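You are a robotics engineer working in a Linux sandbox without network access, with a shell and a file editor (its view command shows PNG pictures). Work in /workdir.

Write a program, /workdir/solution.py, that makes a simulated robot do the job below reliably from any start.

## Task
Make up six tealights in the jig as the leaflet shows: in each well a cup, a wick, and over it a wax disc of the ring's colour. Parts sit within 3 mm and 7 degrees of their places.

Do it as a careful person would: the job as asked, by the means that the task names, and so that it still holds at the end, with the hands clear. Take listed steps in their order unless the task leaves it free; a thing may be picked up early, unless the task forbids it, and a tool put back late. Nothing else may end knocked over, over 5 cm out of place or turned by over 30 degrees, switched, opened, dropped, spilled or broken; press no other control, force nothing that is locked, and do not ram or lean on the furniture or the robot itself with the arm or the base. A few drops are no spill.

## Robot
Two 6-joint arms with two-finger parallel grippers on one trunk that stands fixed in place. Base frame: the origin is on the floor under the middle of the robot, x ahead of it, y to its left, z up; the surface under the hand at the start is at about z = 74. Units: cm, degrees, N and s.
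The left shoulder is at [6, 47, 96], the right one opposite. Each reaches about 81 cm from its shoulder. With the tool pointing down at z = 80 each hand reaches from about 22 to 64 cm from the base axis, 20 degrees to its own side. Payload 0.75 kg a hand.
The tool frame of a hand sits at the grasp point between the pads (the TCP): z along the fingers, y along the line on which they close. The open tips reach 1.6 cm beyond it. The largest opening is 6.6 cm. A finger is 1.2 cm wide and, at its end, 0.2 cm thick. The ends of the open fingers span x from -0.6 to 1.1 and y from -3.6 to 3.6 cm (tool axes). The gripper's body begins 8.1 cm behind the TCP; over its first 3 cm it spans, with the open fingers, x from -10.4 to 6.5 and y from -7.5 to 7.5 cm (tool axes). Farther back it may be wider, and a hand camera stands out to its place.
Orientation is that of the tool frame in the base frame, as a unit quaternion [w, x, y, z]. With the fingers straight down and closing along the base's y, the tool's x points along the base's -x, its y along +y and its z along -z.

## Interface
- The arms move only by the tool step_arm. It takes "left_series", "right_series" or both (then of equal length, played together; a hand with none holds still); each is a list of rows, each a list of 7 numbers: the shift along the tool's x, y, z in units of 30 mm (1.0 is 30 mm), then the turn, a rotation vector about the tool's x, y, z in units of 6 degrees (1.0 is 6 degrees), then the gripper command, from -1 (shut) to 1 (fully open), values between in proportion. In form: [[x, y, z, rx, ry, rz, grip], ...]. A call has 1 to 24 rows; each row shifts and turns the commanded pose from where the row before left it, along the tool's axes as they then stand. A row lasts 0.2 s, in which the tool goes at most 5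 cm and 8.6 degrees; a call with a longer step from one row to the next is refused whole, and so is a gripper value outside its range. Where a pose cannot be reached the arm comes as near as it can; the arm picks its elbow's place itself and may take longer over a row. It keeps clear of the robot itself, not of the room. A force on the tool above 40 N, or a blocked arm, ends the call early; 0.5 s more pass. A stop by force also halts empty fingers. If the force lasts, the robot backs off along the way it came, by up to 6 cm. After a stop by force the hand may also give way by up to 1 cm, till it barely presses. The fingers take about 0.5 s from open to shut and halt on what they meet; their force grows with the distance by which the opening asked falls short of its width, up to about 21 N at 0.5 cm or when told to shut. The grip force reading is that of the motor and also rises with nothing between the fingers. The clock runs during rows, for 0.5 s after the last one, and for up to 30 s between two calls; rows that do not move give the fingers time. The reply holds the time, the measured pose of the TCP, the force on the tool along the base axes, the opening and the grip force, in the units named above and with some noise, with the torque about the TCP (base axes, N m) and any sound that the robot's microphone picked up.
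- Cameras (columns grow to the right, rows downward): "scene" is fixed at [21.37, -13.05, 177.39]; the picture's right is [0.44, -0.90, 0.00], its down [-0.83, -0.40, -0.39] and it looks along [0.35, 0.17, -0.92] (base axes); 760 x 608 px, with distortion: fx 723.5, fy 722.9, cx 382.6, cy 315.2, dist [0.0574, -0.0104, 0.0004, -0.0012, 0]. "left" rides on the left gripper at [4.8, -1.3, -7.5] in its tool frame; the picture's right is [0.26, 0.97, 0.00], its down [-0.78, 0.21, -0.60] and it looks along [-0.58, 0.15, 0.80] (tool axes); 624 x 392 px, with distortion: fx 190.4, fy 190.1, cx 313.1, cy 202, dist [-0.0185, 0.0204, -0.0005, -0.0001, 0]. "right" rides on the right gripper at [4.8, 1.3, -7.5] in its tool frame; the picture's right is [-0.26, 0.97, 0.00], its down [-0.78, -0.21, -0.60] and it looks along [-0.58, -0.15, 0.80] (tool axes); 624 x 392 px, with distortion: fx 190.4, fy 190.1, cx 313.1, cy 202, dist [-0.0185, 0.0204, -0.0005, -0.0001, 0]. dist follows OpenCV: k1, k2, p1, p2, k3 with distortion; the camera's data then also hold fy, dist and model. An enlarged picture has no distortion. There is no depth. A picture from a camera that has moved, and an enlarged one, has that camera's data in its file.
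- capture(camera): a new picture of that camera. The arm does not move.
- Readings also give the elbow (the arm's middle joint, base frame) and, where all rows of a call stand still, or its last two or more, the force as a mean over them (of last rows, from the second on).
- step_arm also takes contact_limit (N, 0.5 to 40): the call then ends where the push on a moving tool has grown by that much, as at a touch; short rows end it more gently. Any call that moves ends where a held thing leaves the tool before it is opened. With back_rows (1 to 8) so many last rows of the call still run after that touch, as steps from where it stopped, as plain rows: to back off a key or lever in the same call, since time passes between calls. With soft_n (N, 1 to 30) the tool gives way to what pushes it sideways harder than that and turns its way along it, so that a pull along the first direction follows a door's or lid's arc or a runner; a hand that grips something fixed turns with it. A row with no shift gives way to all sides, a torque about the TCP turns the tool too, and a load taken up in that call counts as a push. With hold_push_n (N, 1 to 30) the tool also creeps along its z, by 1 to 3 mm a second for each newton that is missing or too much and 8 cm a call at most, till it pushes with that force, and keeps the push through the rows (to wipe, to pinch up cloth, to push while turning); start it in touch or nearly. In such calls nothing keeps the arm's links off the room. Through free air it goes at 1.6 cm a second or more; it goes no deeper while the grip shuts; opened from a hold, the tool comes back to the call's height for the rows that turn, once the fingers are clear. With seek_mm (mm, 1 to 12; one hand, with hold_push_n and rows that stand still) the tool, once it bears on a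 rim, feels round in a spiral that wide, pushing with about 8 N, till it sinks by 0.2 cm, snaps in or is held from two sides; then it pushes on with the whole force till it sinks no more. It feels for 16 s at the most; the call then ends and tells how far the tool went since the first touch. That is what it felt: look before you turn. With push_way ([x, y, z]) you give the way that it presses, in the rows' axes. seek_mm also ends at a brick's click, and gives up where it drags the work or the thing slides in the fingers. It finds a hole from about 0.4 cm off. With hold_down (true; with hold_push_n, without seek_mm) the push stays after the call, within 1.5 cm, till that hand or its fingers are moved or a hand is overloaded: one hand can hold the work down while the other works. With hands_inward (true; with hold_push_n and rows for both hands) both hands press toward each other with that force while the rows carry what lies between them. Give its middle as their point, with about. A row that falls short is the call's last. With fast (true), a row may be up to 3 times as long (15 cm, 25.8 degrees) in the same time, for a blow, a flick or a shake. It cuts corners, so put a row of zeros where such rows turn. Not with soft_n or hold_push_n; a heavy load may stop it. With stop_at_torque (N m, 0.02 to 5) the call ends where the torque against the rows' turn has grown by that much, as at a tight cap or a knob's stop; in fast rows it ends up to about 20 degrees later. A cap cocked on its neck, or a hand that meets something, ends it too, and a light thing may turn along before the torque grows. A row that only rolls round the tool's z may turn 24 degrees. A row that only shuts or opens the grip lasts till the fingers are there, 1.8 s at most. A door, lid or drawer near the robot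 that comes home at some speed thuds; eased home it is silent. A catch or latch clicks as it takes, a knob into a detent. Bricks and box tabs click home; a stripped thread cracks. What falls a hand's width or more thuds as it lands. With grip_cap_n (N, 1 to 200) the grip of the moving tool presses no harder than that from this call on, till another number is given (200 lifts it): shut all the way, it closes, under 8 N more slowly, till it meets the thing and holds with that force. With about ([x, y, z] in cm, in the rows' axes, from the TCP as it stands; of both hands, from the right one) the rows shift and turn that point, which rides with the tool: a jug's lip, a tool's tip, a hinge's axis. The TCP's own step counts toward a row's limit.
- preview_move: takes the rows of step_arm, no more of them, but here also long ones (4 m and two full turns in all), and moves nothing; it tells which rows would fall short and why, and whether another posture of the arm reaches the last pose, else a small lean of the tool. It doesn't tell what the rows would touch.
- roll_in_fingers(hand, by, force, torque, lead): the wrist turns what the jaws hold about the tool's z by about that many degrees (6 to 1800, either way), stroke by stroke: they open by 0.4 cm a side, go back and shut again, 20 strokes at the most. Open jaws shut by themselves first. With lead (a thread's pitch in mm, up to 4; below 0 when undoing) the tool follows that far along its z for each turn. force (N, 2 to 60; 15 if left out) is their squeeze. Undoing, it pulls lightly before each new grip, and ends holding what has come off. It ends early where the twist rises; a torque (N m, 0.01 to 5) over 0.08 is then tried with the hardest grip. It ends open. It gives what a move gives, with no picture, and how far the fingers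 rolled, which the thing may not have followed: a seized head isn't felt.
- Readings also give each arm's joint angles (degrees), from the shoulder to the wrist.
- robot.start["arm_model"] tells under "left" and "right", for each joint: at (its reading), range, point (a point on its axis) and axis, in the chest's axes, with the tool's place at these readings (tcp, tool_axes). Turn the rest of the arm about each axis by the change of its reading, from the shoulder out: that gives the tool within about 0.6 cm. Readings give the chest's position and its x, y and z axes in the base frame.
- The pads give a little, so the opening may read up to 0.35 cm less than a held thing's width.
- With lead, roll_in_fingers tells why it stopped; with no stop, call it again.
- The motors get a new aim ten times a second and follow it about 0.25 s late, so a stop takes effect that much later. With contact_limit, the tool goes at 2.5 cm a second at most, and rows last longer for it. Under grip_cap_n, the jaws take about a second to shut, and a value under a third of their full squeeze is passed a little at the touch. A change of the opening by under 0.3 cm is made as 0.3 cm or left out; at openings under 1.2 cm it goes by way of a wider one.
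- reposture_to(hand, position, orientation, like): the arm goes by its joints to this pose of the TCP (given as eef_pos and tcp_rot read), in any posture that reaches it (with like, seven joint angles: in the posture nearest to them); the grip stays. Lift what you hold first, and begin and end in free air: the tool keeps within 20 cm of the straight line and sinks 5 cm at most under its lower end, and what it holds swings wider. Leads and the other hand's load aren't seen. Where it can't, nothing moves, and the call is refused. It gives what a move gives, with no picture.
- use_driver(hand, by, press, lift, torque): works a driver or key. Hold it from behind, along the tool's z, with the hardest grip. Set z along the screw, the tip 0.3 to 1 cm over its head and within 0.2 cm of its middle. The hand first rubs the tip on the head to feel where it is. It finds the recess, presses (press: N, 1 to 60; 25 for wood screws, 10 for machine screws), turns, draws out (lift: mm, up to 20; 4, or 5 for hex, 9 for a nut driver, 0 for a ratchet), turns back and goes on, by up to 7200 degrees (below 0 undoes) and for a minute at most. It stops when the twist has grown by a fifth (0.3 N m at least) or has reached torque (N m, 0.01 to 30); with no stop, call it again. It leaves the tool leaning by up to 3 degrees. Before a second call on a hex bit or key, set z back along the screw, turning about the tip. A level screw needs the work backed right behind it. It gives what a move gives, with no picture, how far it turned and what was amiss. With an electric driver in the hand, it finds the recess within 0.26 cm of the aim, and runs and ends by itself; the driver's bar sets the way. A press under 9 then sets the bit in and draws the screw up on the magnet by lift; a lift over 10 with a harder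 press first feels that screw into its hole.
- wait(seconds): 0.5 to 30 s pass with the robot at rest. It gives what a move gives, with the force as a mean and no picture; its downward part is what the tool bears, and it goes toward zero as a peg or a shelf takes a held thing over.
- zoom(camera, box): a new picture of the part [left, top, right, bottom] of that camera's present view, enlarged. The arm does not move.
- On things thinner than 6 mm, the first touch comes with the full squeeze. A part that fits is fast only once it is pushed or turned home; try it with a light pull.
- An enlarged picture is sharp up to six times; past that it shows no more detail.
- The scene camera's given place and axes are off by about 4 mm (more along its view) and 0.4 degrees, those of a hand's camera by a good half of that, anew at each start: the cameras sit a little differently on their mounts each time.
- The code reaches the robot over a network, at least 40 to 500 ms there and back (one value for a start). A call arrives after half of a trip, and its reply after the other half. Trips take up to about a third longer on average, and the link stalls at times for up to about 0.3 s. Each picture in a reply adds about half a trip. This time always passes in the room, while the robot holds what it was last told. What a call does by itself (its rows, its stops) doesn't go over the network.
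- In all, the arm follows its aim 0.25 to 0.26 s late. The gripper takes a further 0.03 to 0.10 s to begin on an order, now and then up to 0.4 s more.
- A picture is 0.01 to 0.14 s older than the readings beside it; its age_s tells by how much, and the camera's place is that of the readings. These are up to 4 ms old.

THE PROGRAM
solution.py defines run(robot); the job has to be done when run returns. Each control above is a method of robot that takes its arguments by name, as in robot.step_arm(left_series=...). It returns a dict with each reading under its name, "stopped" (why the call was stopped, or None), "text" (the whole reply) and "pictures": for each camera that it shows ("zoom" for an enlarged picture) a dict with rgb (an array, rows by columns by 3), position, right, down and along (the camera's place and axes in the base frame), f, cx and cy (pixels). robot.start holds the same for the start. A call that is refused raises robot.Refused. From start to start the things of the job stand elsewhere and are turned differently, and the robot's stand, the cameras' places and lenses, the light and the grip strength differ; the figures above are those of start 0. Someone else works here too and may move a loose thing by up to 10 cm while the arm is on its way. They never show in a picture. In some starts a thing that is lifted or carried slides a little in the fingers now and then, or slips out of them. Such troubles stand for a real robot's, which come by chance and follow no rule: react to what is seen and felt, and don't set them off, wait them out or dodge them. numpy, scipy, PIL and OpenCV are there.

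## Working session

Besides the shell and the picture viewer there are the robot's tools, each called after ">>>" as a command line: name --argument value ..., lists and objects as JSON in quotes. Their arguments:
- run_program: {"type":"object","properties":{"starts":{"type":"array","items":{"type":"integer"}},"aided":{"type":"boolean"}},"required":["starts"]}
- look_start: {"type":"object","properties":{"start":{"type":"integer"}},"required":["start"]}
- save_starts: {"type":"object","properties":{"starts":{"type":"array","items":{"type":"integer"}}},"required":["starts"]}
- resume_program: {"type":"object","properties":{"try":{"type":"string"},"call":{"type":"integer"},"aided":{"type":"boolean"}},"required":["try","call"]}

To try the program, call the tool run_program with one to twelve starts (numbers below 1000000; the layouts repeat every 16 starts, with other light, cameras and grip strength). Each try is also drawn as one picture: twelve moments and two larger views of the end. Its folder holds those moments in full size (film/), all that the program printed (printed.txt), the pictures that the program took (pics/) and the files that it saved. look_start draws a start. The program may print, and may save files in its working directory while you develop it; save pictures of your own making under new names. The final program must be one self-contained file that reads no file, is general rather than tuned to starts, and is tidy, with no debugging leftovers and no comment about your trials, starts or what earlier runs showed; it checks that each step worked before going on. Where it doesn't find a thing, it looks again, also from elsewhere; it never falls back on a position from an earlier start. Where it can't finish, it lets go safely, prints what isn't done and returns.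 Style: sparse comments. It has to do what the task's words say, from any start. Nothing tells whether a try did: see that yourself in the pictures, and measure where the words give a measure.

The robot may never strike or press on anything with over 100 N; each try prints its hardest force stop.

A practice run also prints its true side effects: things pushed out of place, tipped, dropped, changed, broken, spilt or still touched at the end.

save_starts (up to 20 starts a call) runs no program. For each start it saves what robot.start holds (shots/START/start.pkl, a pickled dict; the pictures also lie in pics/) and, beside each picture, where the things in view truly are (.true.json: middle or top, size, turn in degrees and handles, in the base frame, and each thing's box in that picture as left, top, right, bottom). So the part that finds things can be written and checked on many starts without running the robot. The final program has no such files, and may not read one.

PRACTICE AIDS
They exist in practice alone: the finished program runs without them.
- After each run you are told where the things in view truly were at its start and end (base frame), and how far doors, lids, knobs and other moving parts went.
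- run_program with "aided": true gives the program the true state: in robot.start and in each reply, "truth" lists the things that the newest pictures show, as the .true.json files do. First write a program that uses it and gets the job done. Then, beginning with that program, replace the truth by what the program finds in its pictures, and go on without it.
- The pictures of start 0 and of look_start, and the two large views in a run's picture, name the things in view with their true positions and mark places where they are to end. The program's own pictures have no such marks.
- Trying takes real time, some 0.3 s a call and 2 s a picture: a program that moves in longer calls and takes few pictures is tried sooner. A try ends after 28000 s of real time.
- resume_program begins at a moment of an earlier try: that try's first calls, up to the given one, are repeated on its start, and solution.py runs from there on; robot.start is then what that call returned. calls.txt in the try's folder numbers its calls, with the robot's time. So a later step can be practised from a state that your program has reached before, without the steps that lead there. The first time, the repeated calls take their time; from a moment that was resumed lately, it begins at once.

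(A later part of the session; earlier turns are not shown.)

```bash
cd /workdir && cat dev/p4_parts.py dev/p5_plan.py
```

```text
# ---------------------------------------------------------------- parts

@dataclass(eq=False)
class Shape:
    """A turned part. Its pose is the middle of its underside and the direction of its axis."""
    name: str
    radius: float
    height: float
    circles: tuple
    openings: tuple  # of the fingers: ready and holding
    pinch: float  # how far from its axis the fingers meet
    seat: float  # its height over the floor of a well
    drop: float  # the most that it may fall into its seat

    def outline(self, p, R, view, in_cup=False):
        """Points and tangents of the edges that the view can show; a shiny cup swallows all but stem and hole."""
        axis, eye = R[:, 2], view.position - p
        sunk = in_cup and axis[2] > 0.96
        front = unit(eye - (eye @ axis) * axis)
        side, above, away = np.cross(axis, front), eye @ axis, eye @ front
        points, tangents = [], []
        for radius, height, kind in self.circles:
            angle = np.linspace(0, 2 * np.pi, int(16 + 22 * radius), endpoint=False)[:, None]
            out = np.cos(angle) * front + np.sin(angle) * side
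            point, facing = radius * out + height * axis, np.cos(angle[:, 0]) * away > radius
            mouth = point + (eye - point) * (self.height - height) / max(above - height, 1e-3)
            seen = {'top': facing | (above > height), 'bottom': facing | (above < height),
                    'on top': above > height + 0.2 * away, 'beneath': above < height - 0.2 * away,
                    'inside': norm(mouth - self.height * axis, axis=1) < self.radius - 0.1,
                    'plate': facing | (abs(above) > 0.25 * away)}[kind] & np.full(len(point), kind == 'on top' or not sunk)
            points.append(point[seen])
            tangents.append(np.cross(axis, out)[seen])
        radius, low = (STEM, 0.45) if self is WICK else (self.radius, 0.1)
        if away > 1.5 * radius and not (sunk and self is DISC):
            count = int(8 * (self.height - low) * away / norm(eye)) + 1
            heights = np.linspace(low, self.height - 0.1, count + 2)[1:-1, None]
            for sign in (-1, 1):
                out = radius / away * front + sign * np.sqrt(1 - (radius / away) ** 2) * side
                points.append(radius * out + heights * axis)
                tangents.append(np.tile(axis, (count, 1)))
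        if self is WICK:
            onward = unit(np.cross(side, eye - self.height * axis))
            onward, angle = onward * np.sign(onward @ axis + 1e-9), np.linspace([-1], [1], 4 + int(8 * away / norm(eye)))
            points.append((self.height - STEM) * axis + STEM * (np.cos(angle) * onward + np.sin(angle) * side))
            tangents.append(np.cos(angle) * side - np.sin(angle) * onward)
        points, tangents = p + np.vstack(points), np.vstack(tangents)
        seen = view.shows(points)
        return points[seen], tangents[seen], None


STEM, SQUEEZE = 0.115, 8
# A cup would be crushed by a grip across it, so it is taken by its wall.
CUP = Shape('cup', 1.84, 1.5,
            ((1.84, 1.5, 'top'), (1.81, 0.03, 'bottom'), (1.77, 0.1, 'inside'), (0.88, 0.15, 'inside')),
            openings=(1.4, 0.1), pinch=1.8, seat=0, drop=0.35)
WICK = Shape('wick', 0.735, 3.4, ((0.735, 0.05, 'plate'),), openings=(1.4, 0.2), pinch=0, seat=0.1, drop=0.25)
DISC = Shape('disc', 1.7, 1.2, ((1.7, 1.2, 'top'), (1.7, 0, 'bottom'), (0.22, 1.2, 'on top')),
             openings=(4.6, 3.3), pinch=0, seat=0.2, drop=1.1)
SHAPES = CUP, WICK, DISC


@dataclass(eq=False)
class Part:
    shape: Shape
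    p: np.ndarray
    R: np.ndarray
    score: float = 0.0
    colour: str = ''
    in_cup: bool = False

    @property
    def axis(self):
        return self.R[:, 2]

    @property
    def middle(self):
        return self.p + self.axis * self.shape.height / 2

    @property
    def tilt(self):
        return angle_between(self.axis, UP)

    def outline(self, p, R, view):
        return self.shape.outline(p, R, view, self.in_cup)

    def surface(self):
        """Points on the part's outside."""
        shape, out = self.shape, heading(np.arange(48) * np.pi / 24) @ self.R.T
        rings = {WICK: [(0, h) for h in np.linspace(0, WICK.height, 18)], CUP: [(CUP.radius, CUP.height)],
                 DISC: [(r, DISC.height) for r in np.linspace(DISC.radius, 0.3, 4)]}[shape]
        return self.p + np.vstack([r * out + h * self.axis for r, h in [(shape.radius, 0)] + rings])

    def carried(self, p, R):
        """The part moved from a thing's own frame into the base frame."""
        return replace(self, p=p + R @ self.p, R=R @ self.R)

    def relative(self, p, R):
        return self.carried(-R.T @ p, R.T)


def cone(*rings):
    """Directions given as rings of (tilt, count)."""
    return np.vstack([np.sin(rad(tilt)) * heading(np.arange(count) * 2 * np.pi / count) + np.cos(rad(tilt)) * UP
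                      for tilt, count in rings])


USUAL = {CUP: cone((0, 1), (24, 8)), DISC: cone((0, 1), (26, 8)), WICK: cone((0, 1), (42, 16), (101, 36))}
RESTING = {CUP: cone((0, 1), (90, 24)), DISC: cone((0, 1), (90, 24)), WICK: cone((0, 1), (101, 36))}
LEANING = {CUP: cone((22, 12), (55, 12)), DISC: cone((25, 12), (55, 12)),
           WICK: cone(*((tilt, int(34 * np.sin(rad(tilt)))) for tilt in (12, 24, 35, 46, 57, 68, 79, 90, 112, 124)))}


def upright(axis):
    """A frame with this z axis and a level y axis."""
    side = unit(np.cross(UP, axis + [1e-4, 0, 0]))
    return np.stack([np.cross(side, axis), side, axis], -1)


def likeness(shape, axes, view, centre, reach, in_cup):
    """A patch of the view, and for each axis and pixel of it how well a part with its middle there fits."""
    patch, size = view.patch(centre, reach + 0.2, 11), 29
    field = cv2.GaussianBlur(np.dstack([patch.grain()] + [patch.ridges(7)] * (shape is WICK)), (0, 0), 0.8)
    whole, maps = replace(patch, free=np.ones_like(patch.free)), []

    def cells(points):
        return tuple(np.clip(np.round(patch.project(points) - patch.centre).astype(int) + size, 0, 2 * size).T[::-1])

    for axis in axes:
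        foot = centre - axis * shape.height / 2
        points, tangents, _ = shape.outline(foot, upright(axis), whole, in_cup)
        template = np.zeros((2 * size + 1, 2 * size + 1, field.shape[2]), np.float32)
        np.add.at(template[..., :2], cells(points), patch.expected_grain(points, tangents) / (len(points) + 10))
        if shape is WICK:
            onward = np.linspace(0.35, 1, 8)[:, None] * unit(axis - (axis @ patch.axes[:, 2]) * patch.axes[:, 2])
            np.add.at(template[..., 2], cells(foot + np.linspace(0.8, 3.2, 20)[:, None] * axis), 0.025)
            np.add.at(template[..., 2], cells(np.vstack([foot - onward, foot + WICK.height * axis + onward])), -0.03)
        maps.append(cv2.matchTemplate(field, template, cv2.TM_CCORR))
    return replace(patch, centre=patch.centre - size), np.array(maps)


def match(shape, axes, views, centre, reach, count, in_cup=False):
    """The poses within reach of the centre whose outlines best follow the edges. Only a second view gives depth."""
    (patch, scores), *others = [likeness(shape, axes, view, centre, reach + 2.6, in_cup) for view in views]
    rays = np.indices(scores.shape[1:])[::-1].transpose(1, 2, 0) - patch.centre
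    rays = np.dstack([rays / patch.f, np.ones(scores.shape[1:])]) @ patch.axes.T
    depths = norm(centre - patch.position) + (np.linspace(-2, 2, 17) if others else np.zeros(1))
    middles, scores = patch.position + depths[:, None, None, None] * rays, scores[:, None]
    for other, maps in others:
        u, v = np.clip(np.round(other.project(middles)).astype(int), 0, maps.shape[1] - 1).transpose(3, 0, 1, 2)
        scores = scores + maps[:, v, u]
    depth, scores, found = scores.argmax(1), scores.max(1) / len(views), []
    for _ in range(count):
        k, v, u = best = np.unravel_index(scores.argmax(), scores.shape)
        foot = middles[depth[best], v, u] - axes[k] * shape.height / 2
        found.append(Part(shape, foot, upright(axes[k]), scores[best], in_cup=in_cup))
        near, alike = (6, 17) if reach < 3 else (12, 181)
        scores[angle_between(axes, axes[k]) < alike, max(v - near, 0):v + near + 1, max(u - near, 0):u + near + 1] = -1
    return found


def agreement(part, views):
    """How well the edges in the views run along the part's outline, from 0 to 1."""
    values = []
    for view in views:
        patch = view.patch(part.middle, 2.6, min(20, view.f / norm(part.middle - view.position)))
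        points, tangents, _ = part.outline(part.p, part.R, patch)
        pixels = tuple(np.round(patch.project(points)[:, ::-1]).astype(int).T)
        values.append(dot(cv2.GaussianBlur(patch.grain(), (0, 0), 0.7)[pixels], patch.expected_grain(points, tangents)))
    values = np.concatenate(values)
    return float(values.sum() / (len(values) + 4 * len(views)))


def refine(part, views, spans=(0.3, 0.18, 0.1, 0.06), stiffness=(4, 4, 4, 10, 10, 10)):
    p, R, _ = align(part.outline, part.p, part.R, views, spans, stiffness)
    part = replace(part, p=p, R=R)
    return replace(part, score=agreement(part, views))


def face(part, view):
    """Log colours over the end of a cup or disc that is turned to the camera."""
    end = part.middle + np.sign(part.axis @ (view.position - part.middle)) * part.axis * part.shape.height / 2
    points = end + np.linspace(0.55, 1.35, 4)[:, None, None] * (heading(np.arange(16) * np.pi / 8) @ part.R.T)
    return np.log(view.colour(points) + 5)[view.shows(points)]


def colour_name(redness):
    return 'red' if redness > 0.22 else 'green' if redness < -0.14 else 'cream'


def stem_shows(wick, view, on_mat):
    """Whether a pale yellow line runs along the wick and ends at its tip, unlike a mat's brown edge or a scratch."""
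    side = np.cross(wick.axis, unit(view.position - wick.middle))
    points = wick.p + np.r_[np.linspace(1, 3.2, 12), 3.6, 3.72, 3.85, 4.2, 4.6][:, None, None] * wick.axis
    points = points + np.array([[-0.3], [0.3], [-0.06], [0], [0.06]]) * unit(side)
    colours, seen = np.log(view.colour(points) + 5), view.shows(points[:, 3])
    red, yellow = colours[..., 0], colours[..., 0] - colours[..., 2]
    brighter, yellower = (x[:, 2:].max(1, keepdims=True) - x[:, :2] for x in (red, yellow))
    if wick.tilt < 10:
        return norm(side) < 0.3 or np.mean(((yellower.max(1) > 0.06) | (brighter.max(1) > 0.6))[:12] & seen[:12]) > 0.3
    stem = seen & (brighter.min(1) > (0.55 if on_mat else -0.04)) & (yellower.min(1) > 0.02) & (yellower.max(1) < 0.3)
    stem &= on_mat | (yellower.min(1) > 0.07)
    return stem[:12].sum() > max(0.45 * seen[:12].sum(), 2) and (wick.tilt < 60 or stem[12:].sum() < 2)


def ends_show(wick, view):
    """From 0 to 1, how well the foot stands out on both sides and the stem's colour stops at the tip."""
    def differ(a, b):
        step = np.log(view.colour(a) + 5).mean(1) - np.log(view.colour(b) + 5).mean(1)
        change = 0.4 * abs(step.mean(-1)) + np.ptp(step, axis=-1)
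        return np.where(view.shows(a).all(1) & view.shows(b).all(1), np.clip(change / 0.12 - 0.25, 0, 1), 0.5)

    sight = unit(view.position - wick.middle)
    side, short = unit(np.cross(wick.axis, sight)), np.array([[-0.06], [0], [0.06]])
    across = np.array([[[-1]], [[1]]]) * side
    foot = differ(*(wick.p + 0.04 * wick.axis + (radius + short) * across for radius in (0.55, 0.95))).min()
    stem, tip = (wick.p + (height + short[None]) * wick.axis for height in (2.4, 3.22))
    beyond = wick.p + WICK.height * wick.axis + (0.25 + short[None]) * np.cross(sight, side)
    return (foot + min(1 - differ(stem, tip)[0], differ(stem, beyond)[0])) / 2


def plausible(part, view, on_mat):
    """Whether the colours fit: wax is even, a cup is uneven and grey."""
    if part.shape is WICK:
        return stem_shows(part, view, on_mat)
    colours = face(part, view)
    if len(colours) < 16:
        return False
    spread = np.subtract(*np.percentile(colours[:, 1], (88, 12)))
    if part.shape is DISC:
        return spread < (0.08 if view.tool is None else 0.25)
    bright = np.exp(np.percentile(colours[:, 1], 70)) > 0.45 * np.percentile(view.image[::8, ::8, 1], 90)
    return bright and spread > 0.08 and np.ptp(np.median(colours, 0)) < 0.3


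def distinct(parts):
    """The best of each cluster of sightings."""
    kept = []
    for part in sorted(parts, key=lambda part: 0.08 * (part.tilt > 10) - part.score):
        if all(norm((part.middle - other.middle)[:2]) > 1.9 for other in kept):
            kept.append(part)
    return kept


# ---------------------------------------------------------------- the table

def lattice(*ranges):
    return np.array(list(product(*(np.linspace(a, b, int(abs(b - a) / 1.3) + 1) for a, b in ranges))))


def finger_points():
    share = np.linspace(0, 1, 10)[:, None, None] ** 1.6
    rings = np.concatenate([TIP + share * (FINGER[1] - TIP), np.linspace(FINGER[1], FINGER[2], 3)[1:]])
    between = [rings[:, :2] + share * (rings[:, 2:] - rings[:, :2]) for share in (0, 0.33, 0.67, 1)]
    return np.reshape(between, (-1, 3))


TIP = FINGER[0]
FINGER_POINTS = finger_points()
BODY_POINTS = np.vstack([lattice((-4, 4), (-7.5, 7.5), (-8.1, -8.1)), lattice((-10.4, -4), (-3, 3), (-8.1, -8.1)),
                         lattice((-14, -14), (-3, 3), (-13, -13)), lattice((5, 6.4), (-2.7, 2.7), (-7.2, -7.2))])


class Table:
    """A height map of the table, its two mats and whatever else stands on it."""
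    PITCH, CORNER, CELLS = 0.2, np.array([14.0, -62.0]), (380, 620)
    MAT, MAT_TOP = np.array([13.0, 11.0]), TABLE + 0.9

    def __init__(self, view, jig):
        self.jig = jig
        self.points = np.dstack([self.CORNER + np.indices(self.CELLS).transpose(1, 2, 0) * self.PITCH,
                                 np.full(self.CELLS, self.MAT_TOP)])
        x, y = self.points[..., 0], self.points[..., 1]
        photo = cv2.GaussianBlur(view.colour(self.points), (0, 0), 1) + 1
        seen = view.shows(self.points) & (x > 30) & (x < 82) & ~self.inside(jig.p, jig.R, jig.HALF + 2)
        bare = np.median(photo[seen & (x < 38) & (abs(y) < 40)], axis=0)
        dark = np.where(photo.sum(-1) < 0.5 * bare.sum(), 1, -1).astype(np.float32) * seen
        self.floor = np.full(self.CELLS, TABLE)
        for _ in range(2):
            p, R, _ = align(self.mat_outline, *self.find_mat(dark), [view], (0.8, 0.5, 0.3), [1, 1, 1e5, 1e8, 1e8, 1])
            self.floor[self.inside(p, R, self.MAT)], dark[self.inside(p, R, self.MAT)] = self.MAT_TOP, -1
            seen &= ~self.inside(p, R, self.MAT + 1)
        tint = norm(photo / photo.sum(-1, keepdims=True) - bare / bare.sum(), axis=-1)
        other = cv2.morphologyEx(((tint > 0.018) & seen).astype(np.uint8), cv2.MORPH_CLOSE, np.ones((5, 5)))
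        other = cv2.morphologyEx(other, cv2.MORPH_OPEN, np.ones((25, 25))) * (x > 38)
        depth = cv2.distanceTransform(other, cv2.DIST_L2, 3) * self.PITCH
        # Behind the mats the leaflet leans back; other large things are taken for trays.
        self.back = x[self.floor > TABLE].max() + 3.5
        self.fixed = np.maximum.reduce([self.floor, TABLE + 1.7 * (x - self.back),
                                        TABLE + other * (x < self.back) * np.clip(2.2 + 0.6 * depth, 3, 7)])
        self.fixed[x < 18.5] = TABLE + 13  # the robot itself
        self.near = self.far = self.fixed
        self.sure = cv2.erode(self.floor, np.ones((5, 5)))
        self.off_mat = self.distances(self.floor == TABLE)

    def inside(self, p, R, half):
        return (abs((self.points - p) @ R[:, :2]) < half).all(-1)

    def find_mat(self, dark):
        small, best = np.ascontiguousarray(dark[::2, ::2]), (-np.inf,)
        offsets = (np.indices((101, 101)).transpose(1, 2, 0) - 50) * 2 * self.PITCH
        for yaw in rad(np.arange(-90, 90, 3)):
            beyond = (abs(offsets @ about(2, yaw)[:2, :2]) - self.MAT).max(-1)
            score = cv2.filter2D(small, -1, 2.0 * (beyond < 0) - (beyond < 2), borderType=cv2.BORDER_CONSTANT)
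            i, j = np.unravel_index(score.argmax(), score.shape)
            best = max(best, (score[i, j], yaw, 2 * i, 2 * j))
        return self.points[best[2:]], about(2, best[1])

    def mat_outline(self, p, R, view):
        sides, t = heading(np.arange(4) * np.pi / 2)[:, None], np.linspace(-0.95, 0.95, 30)[:, None]
        tangents = np.cross(UP, sides) + 0 * t
        points = p + ((sides + t * tangents) * np.r_[self.MAT, 0]).reshape(-1, 3) @ R.T
        seen = view.shows(points)
        return points[seen], (tangents.reshape(-1, 3) @ R.T)[seen], np.ones(seen.sum())

    def cell(self, points):
        index = np.clip(np.round((points[..., :2] - self.CORNER) / self.PITCH), 0, np.subtract(self.CELLS, 1))
        return tuple(np.moveaxis(index.astype(int), -1, 0))

    def ground(self, points):
        """The height of what a part at these points surely rests on."""
        local = ((points - self.jig.p) @ self.jig.R)[..., :2]
        in_well = norm(local[..., None, :] - Jig.WELLS[:, :2], axis=-1).min(-1) < 2.3
        on_jig = (abs(local) < Jig.HALF - 0.4).all(-1)
        return np.where(on_jig, Jig.TOP - Jig.DEPTH * in_well, self.sure[self.cell(points)])

    def on_mat(self, part):
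        return self.sure[self.cell(part.middle)] > TABLE

    def may_hold(self, p):
        """Whether a part can have got to this point."""
        near = self.off_mat[self.cell(p)] < 15 or norm(p - self.jig.p) < 25
        return near and self.fixed[self.cell(p)] < TABLE + 3.4

    def oddness(self, part):
        """How unlikely it is that a part lies like this: it leans only where the ground has a step."""
        lean = abs(angle_between(RESTING[part.shape], UP) - part.tilt).min()
        propped = np.ptp(self.ground(part.middle + 2.3 * cone((90, 16)))) > 0 and lean > 10
        return 0.2 * max(abs(self.hover(part)) - 0.3, 0) + (0.03 if propped else 0.15) * min(lean / 2, 1)

    def hover(self, part):
        points = part.surface()
        return (points[:, 2] - self.ground(points)).min()

    def rest(self, part, eye):
        """Slide the part along the line of sight till it lies on the ground."""
        ray = unit(part.middle - eye)
        for _ in range(2):
            part = replace(part, p=part.p - ray * self.hover(part) / ray[2])
        return part

    def heights(self, parts, with_jig=True):
        heights = self.fixed.copy()
        if with_jig:
            heights[self.inside(self.jig.p, self.jig.R, Jig.HALF)] = Jig.TOP
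        for part in parts:
            points = part.surface()
            np.maximum.at(heights, self.cell(points), points[:, 2])
        return heights

    def distances(self, free):
        return cv2.distanceTransform(free.astype(np.uint8), cv2.DIST_L2, 5) * self.PITCH

    def gaps(self, heights):
        """Distance from each cell to the nearest thing on the table or to its front edge."""
        return self.distances((heights <= TABLE) & (self.points[..., 0] > 20))

    def beware(self, heights):
        self.near, self.far = cv2.dilate(heights, np.ones((3, 3))) + 0.12, cv2.dilate(heights, np.ones((9, 9))) + 0.5

    def room(self, p, R, openings):
        """How far the hand stays above the heights to beware of, at each of these poses."""
        fingers = np.vstack([(FINGER_POINTS + [0, w / 2, 0]) * [1, side, 1] for w in openings for side in (-1, 1)])
        gaps = []
        for points, heights in ((fingers, self.near), (BODY_POINTS, self.far)):
            points = p[:, None] + points @ np.swapaxes(R, 1, 2)
            gaps.append((points[..., 2] - heights[self.cell(points)]).min(1))
        return np.minimum(*gaps)


# ---------------------------------------------------------------- planning

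def strain(arm, p, R):
    """How awkward these tool poses are for the arm; infinite where they are out of its reach."""
    cost, tilt = np.full(len(p), np.inf), angle_between(R[..., 2], -UP)
    near = tilt < 66
    near[near] = arm.chain.margin(arm.chain.joints(p[near], R[near])) > -10 if near.any() else False
    if near.any():
        q = arm.solve(p[near] + np.array([[UP * 0], [UP * 4]]), np.stack([R[near]] * 2))
        margin = arm.chain.margin(q).min(0)
        cost[near] = np.where(margin > 0, 3 / (abs(margin) + 1.5) + 0.4 * q[0, :, 5] ** 2 + 0.4 * q[0, :, 3] ** 2
                              + (tilt[near] / 45) ** 2, np.inf)
    return cost


def leans(arm, p, most=54):
    """Tool orientations at this point that lean every way, with the hand camera toward the shoulder."""
    bearing = about(2, arm.chain.joints(p, TOOL_DOWN)[0])
    return bearing @ swing(UP, cone((0.01, 1), *((tilt, 16) for tilt in range(6, most + 1, 6)))) @ TOOL_DOWN


def cup_holds(R, lean):
    outline = np.linspace([FINGER[1, 0], TIP[0], TIP[2]], [TIP[0], TIP[2], FINGER[1, 2]], 80).reshape(-1, 3) @ R.T
    for overlap, side in product((0.5, 0.65, 0.8), (-1, 1)):
        rim = outline[:, 2].min() + overlap
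        sunk = outline[outline[:, 2] < rim, 0]
        if abs(lean) < 61 and np.ptp(sunk) < 2.4:
            p = [-(sunk.min() + sunk.max()) / 2, side * CUP.pinch, CUP.height - rim]
            yield p, (lean / 25) ** 2 + 4 * (0.8 - overlap) + 3 * max(np.ptp(sunk) - 1.9, 0)


def wick_holds(R, lean):
    for height, (aside, depth) in product((1.1, 1.4, 1.8, 2.3), ((0.1, 0.45), (0.1, 0.3), (0.35, 0.16), (-0.3, 0.16))):
        p = height * UP - R @ [aside, 0, 1.6 - depth]
        foot = (np.linspace([-0.75, 0, 0.1], [0.75, 0, 0.1], 7) - p) @ R
        if not np.any((foot[:, 2] < 1.75) & (abs(foot[:, 0] - 0.15) < 1.25 - 0.22 * foot[:, 2])):
            yield p, (lean / 35) ** 2 + 2.3 - height + 6 * (0.45 - depth) * np.sin(rad(lean)) ** 2 + 5 * abs(aside - 0.15)


def disc_holds(R, lean):
    slant = min(abs(lean), 180 - abs(lean))
    if slant > 55:
        yield DISC.height / 2 * UP - 1.25 * R[:, 2], (lean / 25) ** 2
        return
    corner = TIP[-1 if R[2, 0] * R[2, 2] > 0 else 0, 0]
    touch = np.sign(corner) * 0.4 * min(slant / 25, 1)
    for level in (0.2, 0.35, 0.5, 0.65):
        overlap = DISC.height - level - abs(corner - touch) * np.sin(rad(slant))
        if overlap > 0.3:
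            height = DISC.height - overlap if abs(lean) < 90 else overlap
            yield height * UP - R @ [touch, 0, 1.6], (lean / 25) ** 2 + 10 * max(0.62 - overlap, 0) + 3 * abs(level - 0.5)


def holds(ways):
    """Ways to hold a part: tool poses in its frame, closing along its y, and the drawback of each."""
    leaning = [(about(1, -rad(lean)) @ TOOL_DOWN, lean) for lean in np.arange(-150, 151, 7.5)]
    rows = [(p, R, cost) for R, lean in leaning for p, cost in ways(R, lean)]
    return tuple(np.array(column) for column in zip(*rows))


HOLDS = {CUP: holds(cup_holds), WICK: holds(wick_holds), DISC: holds(disc_holds)}


def grasps(arm, table, part, slack):
    """Every hold turned round the part's axis, as tool poses with their costs."""
    p, R, _ = HOLDS[part.shape]
    spins = upright(part.axis) @ about(2, rad(np.arange(0, 360, 10 if part.tilt > 10 else 15)))
    p, R = part.p + p @ np.swapaxes(spins, 1, 2), spins[:, None] @ R
    cost = strain(arm, p.reshape(-1, 3), R.reshape(-1, 3, 3)).reshape(p.shape[:2])
    fit = np.isfinite(cost)
    room = table.room(p[fit], R[fit], part.shape.openings)
    cost[fit] += np.where(room > -slack, 0.6 * np.exp(-np.maximum(room, 0) / 0.3) + 40 * np.maximum(-room, 0), np.inf)
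    return p, R, cost


def deliveries(held, goal, like, tilt):
    """Tool poses that give the held part the goal's pose, but for a tilt that spares the wrist."""
    R = swing(like @ held.axis, goal.axis) @ like
    R = turn(unit(np.cross(R[:, 2], -UP)) * rad(tilt)) @ R
    R = turn(rad(np.arange(0, 360, 10))[:, None] * goal.axis) @ R
    return goal.p - R @ held.p, R


def unlike(R, like):
    """A cost for turning away from an orientation chosen before."""
    return 0 if like is None else 1.5 * np.sqrt(np.maximum(3 - (R * like).sum((-1, -2)), 0))


def centred(held):
    """The pose that a part takes between the closed fingers."""
    middle, R = held.middle, upright(unit(held.axis * [1, 0, 1]))
    middle[1] = np.sign(middle[1]) * held.shape.pinch
    return replace(held, p=middle - R[:, 2] * held.shape.height / 2, R=R)


def locate(held, views):
    """Where a part is between the fingers, from views in the tool frame. It can only have slid or swung there."""
    axes = about(1, rad(np.arange(-24, 25, 6))) @ held.axis
    guesses = [held] + [centred(guess) for view in views for guess in match(held.shape, axes, [view], held.middle, 0.8, 3)]
    fits = [refine(guess, views, (span, 0.14, 0.1, 0.07, 0.06), (100, 400, 100, 3000, 300, 3000))
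            for guess in guesses for span in (0.14, 0.3)]
    best = max(fits, key=lambda fit: fit.score - 0.08 * norm(fit.middle - held.middle)
               - 0.004 * angle_between(fit.axis, held.axis))
    return replace(best, colour=held.colour)


def xy(z):
    return np.stack([z.real, z.imag], -1)


def slides(centre, yaw, contacts, ways, steps):
    """Where the jig goes, step by step, under a fingertip; plane vectors are complex numbers."""
    path, ways, gyration = [], ways * np.exp(1j * yaw) * Jig.STEP, Jig.GYRATION ** 2
    for _ in range(steps):
        lever = contacts * np.exp(1j * yaw)
        shift = (gyration * ways + lever * (ways * lever.conj()).real) / (gyration + abs(lever) ** 2)
        centre, yaw = centre + shift, yaw + (shift * lever.conj()).imag / gyration
        path.append((centre, yaw))
    return tuple(np.stack(column, -1) for column in zip(*path))


def handles(wells):
    """Where and which way a fingertip can push the jig: on its sides, and in the given wells."""
    rows = [(complex(*Jig.WELLS[well, :2]) + 2 * way, way, True)
            for well in wells for way in np.exp(1j * np.arange(16) * np.pi / 8)]
    for side, share, slant in product(range(4), np.linspace(-0.8, 0.8, 9), rad([-18, 0, 18])):
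        out, half = 1j ** side, np.roll(Jig.HALF, side)
        rows.append((out * (half[0] + 1j * share * half[1]), -out * np.exp(1j * slant), False))
    return tuple(np.array(column) for column in zip(*rows))


def next_stroke(table, gaps, shoulder, goal, remaining, wells):
    """The first stroke (point, way, length, in a well) of a cheap series that slides the jig to the goal."""
    contacts, ways, hooked = handles(wells)
    rim = [[x, y] for x, y in product(np.linspace(-1, 1, 21), np.linspace(-1, 1, 15)) if max(abs(x), abs(y)) == 1]
    rim, lengths = np.array(rim) * Jig.HALF @ [1, 1j], Jig.STEP * np.arange(1, 9)
    centre, yaw, cost, first = np.array([[complex(*table.jig.p[:2])]]), np.array([[table.jig.yaw]]), np.zeros(1), None
    best = (np.inf, 0, 0)
    for _ in range(6):
        point, way = centre + contacts * np.exp(1j * yaw), ways * np.exp(1j * yaw)
        out = (point[..., None] + way[..., None] * lengths) - complex(*shoulder[:2])
        reach = np.maximum(abs(out), abs(point - complex(*shoulder[:2]))[..., None])
        outward = (way[..., None] * out.conj()).real / abs(out)
        ramp = np.maximum(-outward, 0) * np.maximum(reach - np.where(hooked, 55, 47)[:, None], 0)
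        cramped = gaps[table.cell(xy(point - way))][..., None] < 1.2
        blocked = (reach > 69) | np.where(hooked[:, None], outward > 0.3, cramped)
        centres, yaws = slides(centre, yaw, contacts, ways, len(lengths))
        gap = gaps[table.cell(xy(centres[..., None] + rim * np.exp(1j * yaws)[..., None]))].min(-1)
        total = cost[:, None, None] + 1 + (np.maximum(reach - 55, 0) / 12) ** 2 + (ramp / 8) ** 2 + 100 * blocked \
            + np.cumsum(2 * np.maximum(0.7 + 0.12 * lengths - gap, 0) ** 2, -1)
        outlook = total + remaining(centres - goal[0], wrap(yaws - goal[1]))
        order = np.argsort(outlook, axis=None)[:400]
        spots = np.round(np.c_[xy(centres.flat[order]), 12 * yaws.flat[order]])
        picked = np.unravel_index(order[np.sort(np.unique(spots, axis=0, return_index=True)[1])[:14]], outlook.shape)
        first = np.c_[picked[1], picked[2]] if first is None else first[picked[0]]
        centre, yaw, cost = centres[picked][:, None], yaws[picked][:, None], total[picked]
        best = min(best, (2 * outlook[picked][0] - cost[0], *first[0]))
    point, way = (table.jig.R[:, :2] @ xy(z[best[1]]) for z in (contacts, ways))
    return table.jig.p + point, unit(way * [1, 1, 0]), lengths[best[2]], hooked[best[1]]
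```

```bash
cd /workdir && cat dev/p2_arm.py dev/p3_see.py
```

```text
# ---------------------------------------------------------------- arms

# Cross-sections of a finger in the tool frame, from its tip back.
FINGER = np.array([[[x, y, z] for x in xs for y in ys] for z, xs, ys in (
    (1.6, (-0.6, 0.75), (0, 0.25)), (-4, (-1.7, 1.9), (0.2, 2.8)), (-7, (-2.3, 3), (0.3, 3)))])
OPEN = 6.6


def past_fingers(view, p, R, width):
    for side, piece in product((-1, 1), (FINGER[:2], FINGER[1:])):
        view = view.without(p + (piece.reshape(-1, 3) + [0, width / 2, 0]) * [1, side, 1] @ R.T, 0.06)
    return replace(view, tool=(p, R))


class Stopped(Exception):
    """A move ended early."""


class Arm:
    """One arm, with a fitted model of where its hand truly is and of the friction in its joints."""

    PRIOR = np.r_[rad([2.5] * 6 + [0.1, 2, 2, 2, 2, 0.1]), [0.5] * 3, rad([0.3] * 3), [0.2] * 3, rad([0.3] * 3)]
    LAG = rad([[-0.17, -0.74, -0.1, -0.13, -0.3, -0.15], [0.17, 0.16, 0.56, 0.13, 0.15, 0.15]])
    LAG_PER_CM = rad([[0, 0.021, 0, 0.08, 0.04, 0], [0, 0.051, 0, 0.08, 0.04, 0]])

    def __init__(self, robot, side):
        self.robot, self.side, self.outward = robot, side, 1 if side == 'left' else -1
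        self.chain = Chain(robot.start['arm_model'][side], np.round(robot.start['chest position'], 1))
        self.fault, self.sightings = np.zeros(24), []
        self.extra_lag, self.way = np.zeros((2, 6)), np.zeros(6, int)
        self.read(robot.start)
        self.lose_step()
        self.opening, self.lens = OPEN, robot.start['pictures'][side]
        p, R = self.chain.pose(self.q)
        self.mount = R.T @ (self.lens['position'] - p), R.T @ camera_axes(self.lens)
        self.sight = past_fingers(View.of(self.lens, *self.mount), np.zeros(3), np.eye(3), OPEN)

    def read(self, reply):
        R = Rotation.from_quat(np.roll(reply[self.side + '_tcp_rot'], -1)).as_matrix()
        self.q = self.chain.joints(np.array(reply[self.side + '_eef_pos']), R)
        self.width, self.posture = reply[self.side + '_width'], list(reply[self.side + '_joint angles'])
        return reply

    def pose(self, q=None, fault=None):
        """The true pose of the tool: joint offsets, sag under the hand's weight and a shift of the base."""
        q, x = self.q if q is None else q, self.fault if fault is None else fault
        p, R = self.chain.pose(q + x[:6] - x[6:12] * self.chain.levers(q, 13)[..., 2, :] / 30)
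        base = turn(x[15:18])
        return (p - self.chain.shoulder) @ base.T + self.chain.shoulder + x[12:15], base @ R

    def camera(self, q=None, fault=None):
        x = self.fault if fault is None else fault
        p, R = self.pose(q, x)
        return p + R @ (self.mount[0] + x[18:21]), R @ turn(x[21:24]) @ self.mount[1]

    def solve(self, p, R):
        """The readings at which the tool truly has this pose."""
        q = goal = self.chain.joints(p, R)
        for _ in range(4):
            q = q + wrap(goal - self.chain.joints(*self.pose(q)))
        return q

    def reaches(self, points, R):
        return self.chain.margin(self.solve(points, np.tile(R, (len(points), 1, 1)))) > -2

    def within_reach(self, p, R):
        """The point, drawn toward the shoulder as far as it takes to reach it."""
        points = p + np.arange(20)[:, None] * unit((self.chain.shoulder - p) * [1, 1, 0])
        return points[np.argmax(self.reaches(points, R))]

    def calibrate(self):
        q, position, axes = (np.array(column) for column in zip(*self.sightings))

        def misfit(x):
            p, R = self.camera(q, x)
            spin = rotvec(R @ np.swapaxes(axes, 1, 2))
            shift = p - position + np.cross(spin, 12 * axes[..., 2])
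            return np.r_[shift.ravel() / 0.03, spin.ravel() / rad(0.08), x / self.PRIOR]

        self.fault = least_squares(misfit, self.fault, x_scale=self.PRIOR, loss='soft_l1', f_scale=2).x

    def look(self, points=None):
        """A hand-camera picture, enlarged on the given points."""
        box = frame(self.lens, *self.camera(), points)
        picture = self.robot.zoom(camera=self.side, box=box)['pictures']['zoom']
        R = camera_axes(picture) @ self.mount[1].T
        self.q = self.chain.joints(picture['position'] - R @ self.mount[0], R)
        return past_fingers(View.of(picture, *self.camera()), *self.pose(), self.width)

    def lag(self, q):
        """How far each joint trails its command, going down and going up."""
        return self.LAG + self.LAG_PER_CM * self.chain.levers(q, 13)[2] + self.extra_lag

    def lose_step(self):
        self.aim, self.command, self.sent, self.in_step = self.q, self.q, self.chain.pose(self.q), False

    def sync(self):
        """Make the robot's commanded pose equal to the one kept here. Only for free air."""
        command = self.q + self.lag(self.q).mean(0)
        p, R = self.chain.pose(command)
        orientation = np.roll(Rotation.from_matrix(R).as_quat(), 1)
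        try:
            self.read(self.robot.reposture_to(hand=self.side, position=p.tolist(), orientation=orientation.tolist(),
                                              like=self.posture))
        except self.robot.Refused:
            return
        self.aim, self.command, self.sent, self.in_step = self.q, command, (p, R), True

    def send(self, commands, **options):
        rows, (p, R) = [], self.sent
        for command in commands:
            there, turned = self.chain.pose(command)
            angle = max(norm(rotvec(R.T @ turned)), *abs(command - self.command))
            count = int(max(norm(there - p) / 4.6, deg(angle) / 8)) + 1
            for there, turned in zip(*self.chain.pose(np.linspace(self.command, command, count + 1)[1:])):
                shift, spin = np.round(R.T @ (there - p), 2), np.round(deg(rotvec(R.T @ turned)), 2)
                rows.append([*shift / 3, *spin / 6, self.opening / 3.3 - 1])
                p, R = p + R @ shift, R @ turn(rad(spin))
            self.command, self.sent = command, (p, R)
        for batch in np.array_split(np.array(rows), (len(rows) + 23) // 24):
            reply = self.read(self.robot.step_arm(**{self.side + '_series': batch.tolist()}, **options))
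            if reply['stopped'] or 'out of reach' in reply['text']:
                self.lose_step()
                raise Stopped(reply['stopped'] or f'the {self.side} hand fell short')

    def follow(self, path, learn=True, **options):
        """Run through joint readings, leading each moving joint by its friction."""
        commands, start = [], self.q
        for q in path:
            moving, lag = abs(q - self.aim) > 1e-5, self.lag(q)
            self.way = np.where(moving, q > self.aim, self.way)
            lead = np.where(moving, lag[self.way, range(6)], lag.mean(0))
            if not commands:
                commands.append(self.aim + 0.7 * lead + 0.3 * lag.mean(0))
            commands.append(q + lead)
            self.aim = q
        self.send(commands + commands[-1:], **options)
        if learn:
            moved = moving & ((self.q - start) * (2 * self.way - 1) > rad(0.5))
            self.extra_lag[self.way, range(6)] += 0.25 * moved * np.clip(self.aim - self.q, -0.008, 0.008)

    def move(self, points, R, step=2.0, **options):
        """Go straight to each point in turn."""
        path, (p0, R0) = [], self.pose(self.aim)
        for p in np.reshape(points, (-1, 3)):
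            spin = rotvec(R @ R0.T)
            share = eased(max(norm(p - p0) / step, deg(norm(spin)) / (2.5 * step)))
            path.extend(self.solve(p0 + share * (p - p0), turn(share * spin) @ R0))
            p0, R0 = p, R
        self.follow(path, **options)

    def raised(self, q, height):
        """The joint angles with the shoulder lifted till the TCP is at least that high."""
        for _ in range(2):
            lift = np.maximum(height - self.pose(q)[0][..., 2], 0) / self.chain.levers(q, 0)[..., 2, 1]
            q = q + lift[..., None] * np.eye(6)[1]
        return q

    def sweep(self, stops, step=3.5):
        """Turn the joints evenly from stop to stop, without letting the tool dip."""
        if not self.in_step:
            self.sync()
        path, start = [], self.aim
        for stop in stops:
            p, R = self.pose(np.linspace(start, stop, 20))
            length = norm(np.diff(p, axis=0), axis=1).sum()
            spin = deg(norm(rotvec(R[1:] @ np.swapaxes(R[:-1], 1, 2)), axis=1)).sum()
            share = eased(max(length / step, spin / (2 * step)))
            q = self.raised(start + share * (stop - start), p[0, 2] + share[:, 0] * (p[-1, 2] - p[0, 2]))
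            path.extend(self.raised(q, self.pose(q)[0][:, 2] + 2 * np.maximum(0.3 - self.chain.clearance(q), 0)))
            start = stop
        self.follow(path)

    def travel(self, p, R, height=84.0):
        """Rise to the height, swing round and come down on the pose."""
        ends = self.aim, self.solve(p, R)
        self.sweep([self.raised(q, height) for q in ends if self.pose(q)[0][2] < height - 0.3] + [ends[1]])

    def settle(self, p, sideways, upward, tries, point=np.zeros(3)):
        """Nudge the joints till a point of the tool is at p. The shoulder sticks badly on its way up."""
        tolerance, push = np.array([sideways, sideways, upward]), np.zeros((2, 6))
        masks = [np.r_[mask, 0] for mask in np.ndindex(2, 2, 2, 2, 2) if 0 < sum(mask) < 4]
        for attempt in range(tries + 1):
            tcp, R = self.pose()
            miss, self.aim = (p - tcp - R @ point) / tolerance, self.q
            last = attempt == tries or max(norm(miss[:2]), abs(miss[2])) < 1
            if attempt == tries and norm(miss * tolerance) > 0.15:
                self.send([self.q + self.lag(self.q).mean(0)])
            if norm(miss * tolerance) > (0.6 if last else 1.5):
                raise Stopped(f'the {self.side} hand is held up')
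            if last:
                return
            J = self.chain.levers(self.q, -point[2]) / tolerance[:, None]
            steps = [np.clip(mask * np.linalg.lstsq(J * mask, miss, rcond=None)[0], -0.035, 0.035) for mask in masks]
            step = min(steps, key=lambda s: norm(J @ s - miss) + 0.25 * np.count_nonzero(s) + 1.5 * (s[1] > 0)
                       + 0.5 * deg(norm(s)))
            way, lag, self.aim = (step > 0).astype(int), self.lag(self.q), self.q + step
            self.send([self.aim + np.where(step, (lag + push)[way, range(6)], lag.mean(0))] * 2)
            short = (step != 0) * (self.aim - self.q)
            push[way, range(6)] += 0.6 * short + rad(0.04) * np.sign(step) * (short * step > 0.7 * step ** 2)
            push = np.clip(push, -0.012, 0.012)

    def fingers(self, opening, force=200):
        self.opening = opening
        self.send([self.command] * 2, grip_cap_n=force)

    def park(self):
        self.travel(*self.pose(self.chain.station(-self.outward * 66, 22, 98)), 88)
        self.sync()

    def come_round(self):
        """From far out to the side, fold in close to the base before swinging past the furniture there."""
        if self.outward * self.q[0] > rad(45):
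            for bearing, radius, roll in ((90, 35, -90), (90, 11, -90), (0, 11, -90), (-20, 27, 0)):
                self.sweep([self.chain.station(self.outward * bearing, radius, 107, self.outward * roll)], 2.5)


def eased(count):
    """Shares of a way for about so many rows, slower at both ends."""
    t = np.linspace(0, 1, int(count * 1.25) + 3)[1:, None]
    return t - 0.6 * np.sin(2 * np.pi * t) / (2 * np.pi)


# ---------------------------------------------------------------- pictures

def camera_axes(picture):
    return Rotation.from_matrix(np.array([picture['right'], picture['down'], picture['along']]).T).as_matrix()


def frame(lens, position, axes, points):
    """The box in a camera's plain picture that holds the points."""
    size = np.array(lens['rgb'].shape[1::-1], float)
    if points is None:
        return [0.0, 0.0, *size.tolist()]
    X = (np.reshape(points, (-1, 3)) - position) @ axes
    uv = X[:, :2] / np.maximum(X[:, 2:], 1) * lens['f'] + [lens['cx'], lens['cy']]
    low, high = np.clip(uv.min(0), 0, size), np.clip(uv.max(0), 0, size)
    half = size / 2 * np.clip(((high - low) / size).max(), 1 / 6, 1)
    middle = np.clip((low + high) / 2, half, size - half)
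    return np.r_[middle - half, middle + half].tolist()


def cube(centre, half):
    return centre + half * (np.indices((2, 2, 2)).reshape(3, -1).T * 2 - 1)


@dataclass
class View:
    """An undistorted picture and the camera's place in the base frame."""
    image: np.ndarray
    position: np.ndarray
    axes: np.ndarray
    f: float
    centre: np.ndarray
    free: np.ndarray
    tool: tuple = None

    @classmethod
    def of(cls, picture, position, axes):
        image = cv2.GaussianBlur(picture['rgb'].astype(np.float32), (0, 0), 0.8)
        free = np.pad(np.ones(np.subtract(image.shape[:2], 6), np.uint8), 3)
        return cls(image, position, axes, picture['f'], np.array([picture['cx'], picture['cy']]), free)

    def without(self, corners, margin):
        """The view but for what lies behind a convex body."""
        hull = cv2.convexHull(np.clip(self.project(corners), -2e4, 2e4).round().astype(np.int32))
        border = int(2 * margin * self.f / norm(corners.mean(0) - self.position)) + 3
        free = cv2.fillConvexPoly(self.free.copy(), hull, 0)
        return replace(self, free=cv2.polylines(free, [hull], True, 0, border))

    def relative(self, p, R):
        return replace(self, position=R.T @ (self.position - p), axes=R.T @ self.axes)

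    def project(self, points):
        X = (points - self.position) @ self.axes
        return X[..., :2] / np.maximum(X[..., 2:], 0.1) * self.f + self.centre

    def shows(self, points):
        uv = np.clip(self.project(points), 0, np.subtract(self.free.shape[::-1], 1)).astype(int)
        return self.free[uv[..., 1], uv[..., 0]] > 0

    def colour(self, points):
        """Colours at a two-dimensional array of points."""
        uv = self.project(points).astype(np.float32)
        return cv2.remap(self.image, uv[..., 0], uv[..., 1], cv2.INTER_LINEAR, borderMode=cv2.BORDER_REPLICATE)

    def patch(self, centre, half, scale):
        """The view as a camera in the same place would see it, looking at the centre with so many pixels a cm."""
        ray, size = centre - self.position, int(half * scale)
        axes, f = swing(self.axes[:, 2], ray) @ self.axes, scale * norm(ray)
        pixels = np.indices((2 * size + 1,) * 2)[::-1].transpose(1, 2, 0) - size
        points = centre + pixels @ axes.T[:2] / scale
        sharp = self.image
        if self.f > 1.5 * f:
            sharp = cv2.GaussianBlur(sharp, (0, 0), 0.4 * self.f / f)
        uv = self.project(points).astype(np.float32)
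        image = cv2.remap(sharp, uv[..., 0], uv[..., 1], cv2.INTER_LINEAR, borderMode=cv2.BORDER_REPLICATE)
        return View(image, self.position, axes, f, np.array([size, size]), self.shows(points).astype(np.uint8))

    def grain(self):
        """The direction of the edges as a field of doubled angles, nearly regardless of their contrast."""
        root = np.sqrt(self.image + 10)
        gx, gy = (cv2.Sobel(root, cv2.CV_32F, *order, scale=1 / 8) for order in ((1, 0), (0, 1)))
        field = np.dstack([dot(gx, gx) - dot(gy, gy), 2 * dot(gx, gy)])
        return field / (norm(field, axis=-1, keepdims=True) + 0.02) * self.free[..., None]

    def expected_grain(self, points, tangents):
        along = self.project(points + 0.01 * tangents) - self.project(points)
        return -heading(2 * np.arctan2(along[:, 1], along[:, 0]))[:, :2]

    def ridges(self, width):
        """How much each pixel is paler or yellower than what lies to both sides of it, from 0 to 1."""
        red, _, blue = np.log(self.image + 5).transpose(2, 0, 1)
        brush = cv2.getStructuringElement(cv2.MORPH_ELLIPSE, (width, width))
        return np.clip(cv2.morphologyEx(3 * red - 2 * blue, cv2.MORPH_TOPHAT, brush) / 0.35, 0, 1) * self.free

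    def edges(self, points, normals, span, polarity=None):
        """Offset along each normal to the best edge within the span, and that edge's contrast."""
        step = max(np.median(norm(points - self.position, axis=-1)) / self.f / 2, span / 16)
        count = int(span / step) + 1
        t = np.arange(-count - 2, count + 3) * step
        profile = self.colour(points[:, None] + t[:, None] * normals[:, None])
        if polarity is None:
            contrast = norm(profile[:, 4:] - profile[:, :-4], axis=-1)
        else:
            value = profile[..., :2].max(-1)
            contrast = np.maximum((value[:, 4:] - value[:, :-4]) * polarity[:, None], 0)
        t = t[2:-2]
        peak = np.zeros_like(contrast)
        peak[:, 1:-1] = (contrast[:, 1:-1] >= contrast[:, 2:]) & (contrast[:, 1:-1] > contrast[:, :-2])
        merit = peak * contrast / (contrast + 25) * (1 - 0.4 * (t / t[-1]) ** 2)
        best, rows = np.clip(merit.argmax(1), 1, len(t) - 2), np.arange(len(points))
        a, b, c = contrast[rows, best - 1], contrast[rows, best], contrast[rows, best + 1]
        offset = t[best] + step * np.clip(0.5 * (a - c) / np.minimum(a - 2 * b + c, -1e-6), -0.5, 0.5)
        return offset, b * peak[rows, best] * self.shows(points)


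def align(outline, p, R, views, spans, stiffness):
    """Move a thing's pose till its outline lies on the edges in the views. Also gives the share that matched."""
    p0, R0, stiffness = p, R, np.diag(stiffness)
    for span in spans:
        slopes, offsets, weights = [], [], []
        for view in views:
            points, tangents, polarity = outline(p, R, view)
            if len(points):
                normals = unit(np.cross(points - view.position, tangents))
                offset, contrast = view.edges(points, normals, span, polarity)
                slopes.append(np.hstack([normals, np.cross(points - p, normals)]))
                offsets.append(offset)
                weights.append(np.clip((contrast - 5) / 15, 0, 1))
        if not slopes:
            return p, R, 0.0
        J, offset, weight = np.vstack(slopes), np.concatenate(offsets), np.concatenate(weights)
        drift, x = np.r_[p - p0, rotvec(R @ R0.T)], np.zeros(6)
        for scale in span * np.array([0.6, 0.3, 0.2, 0.15]):
            w = weight / (1 + ((offset - J @ x) / scale) ** 2) / span ** 2
            x = np.linalg.solve((J.T * w) @ J + stiffness, (J.T * w) @ offset - stiffness @ drift)
        p, R = p + x[:3], turn(x[3:]) @ R
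    return p, R, float(np.mean(weight * np.exp(-((offset - J @ x) / (0.4 * span)) ** 2)))


class Scene:
    """The fixed camera."""

    def __init__(self, robot):
        self.robot, self.lens = robot, robot.start['pictures']['scene']
        self.position, self.axes = np.array(self.lens['position'], float), camera_axes(self.lens)

    def look(self, points):
        reply = self.robot.zoom(camera='scene', box=frame(self.lens, self.position, self.axes, points))
        return View.of(reply['pictures']['zoom'], self.position, self.axes)

    def level(self, p, R, height):
        """Correct the camera's place so that a flat thing seen at this pose lies level at that height."""
        spin = swing(R[:, 2], UP)
        ray = spin @ (p - self.position)
        self.position, self.axes = self.position + ray * ((height - self.position[2]) / ray[2] - 1), spin @ self.axes
        return self.position + ray, spin @ R


# ---------------------------------------------------------------- the jig

class Jig:
    HALF = np.array([10.2, 6.9])
    TOP = TABLE + 2.2
    WELLS = np.array([[x, y, 0] for x in (-6.6, 0, 6.6) for y in (-3.3, 3.3)])
    RING, DEPTH = (2.2, 2.7), 0.65
    GYRATION, STEP = 6.5, 0.75

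    def __init__(self):
        self.p, self.R = None, None

    @property
    def yaw(self):
        return np.arctan2(self.R[1, 0], self.R[0, 0])

    @property
    def wells(self):
        return self.p + self.WELLS @ self.R.T

    def bounds(self, margin=0.0):
        return self.p + cube(0, np.r_[self.HALF - 0.8 + margin, 0]) @ self.R.T

    def outline(self, p, R, view):
        angle = np.linspace(0, 2 * np.pi, 48, endpoint=False)
        out, along = heading(angle) @ R.T, heading(angle + np.pi / 2) @ R.T
        points = (p + self.WELLS @ R.T)[:, None, None] + np.reshape(self.RING, (2, 1, 1)) * out
        tangents = np.broadcast_to(along, points.shape).reshape(-1, 3)
        polarity = np.broadcast_to([[1], [-1]], points.shape[:-1]).ravel()
        seen = view.shows(points).ravel()
        return points.reshape(-1, 3)[seen], tangents[seen], polarity[seen]

    def search(self, view, centre, reach, yaws):
        """The level pose near the centre at which six bright rings show best."""
        pitch, count = 0.15, int((reach + 11) / 0.15)
        grid = np.indices((2 * count + 1,) * 2).transpose(1, 2, 0) - count
        points = np.dstack([centre[:2] + grid * pitch, np.full(grid.shape[:2], self.TOP)])
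        value = np.log(view.colour(points)[..., :2].max(-1) + 20)
        offsets = np.indices((47, 47)).transpose(1, 2, 0) - 23
        radius, sector = norm(offsets, axis=-1) * pitch, np.arctan2(offsets[..., 1], offsets[..., 0]) // (np.pi / 4) % 8
        rings = 0
        for k in range(8):
            band, outside = (abs(radius - 2.45) < 0.17) & (sector == k), (abs(radius - 3.05) < 0.17) & (sector == k)
            rings += np.clip(cv2.filter2D(value, -1, band / band.sum() - outside / outside.sum()), -0.2, 0.4) / 3.2
        rings *= view.shows(points)
        inner = int(reach / pitch)
        scores = []
        for yaw in yaws:
            corners = np.round((self.WELLS @ about(2, yaw).T)[:, :2] / pitch).astype(int) + count - inner
            scores.append(np.mean([rings[i:i + 2 * inner + 1, j:j + 2 * inner + 1] for i, j in corners], 0))
        k, i, j = np.unravel_index(np.argmax(scores), np.shape(scores))
        return points[i + count - inner, j + count - inner], about(2, yaws[k]), scores[k][i, j]

    def fit(self, views, p, R, spans=(0.4, 0.25, 0.12, 0.06, 0.04), stiffness=(1, 1, 1, 400, 400, 100)):
        return align(self.outline, p, R, views, spans, stiffness)

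    def place(self, p, R):
        self.p, self.R = p, about(2, np.arctan2(R[1, 0], R[0, 0]))
```

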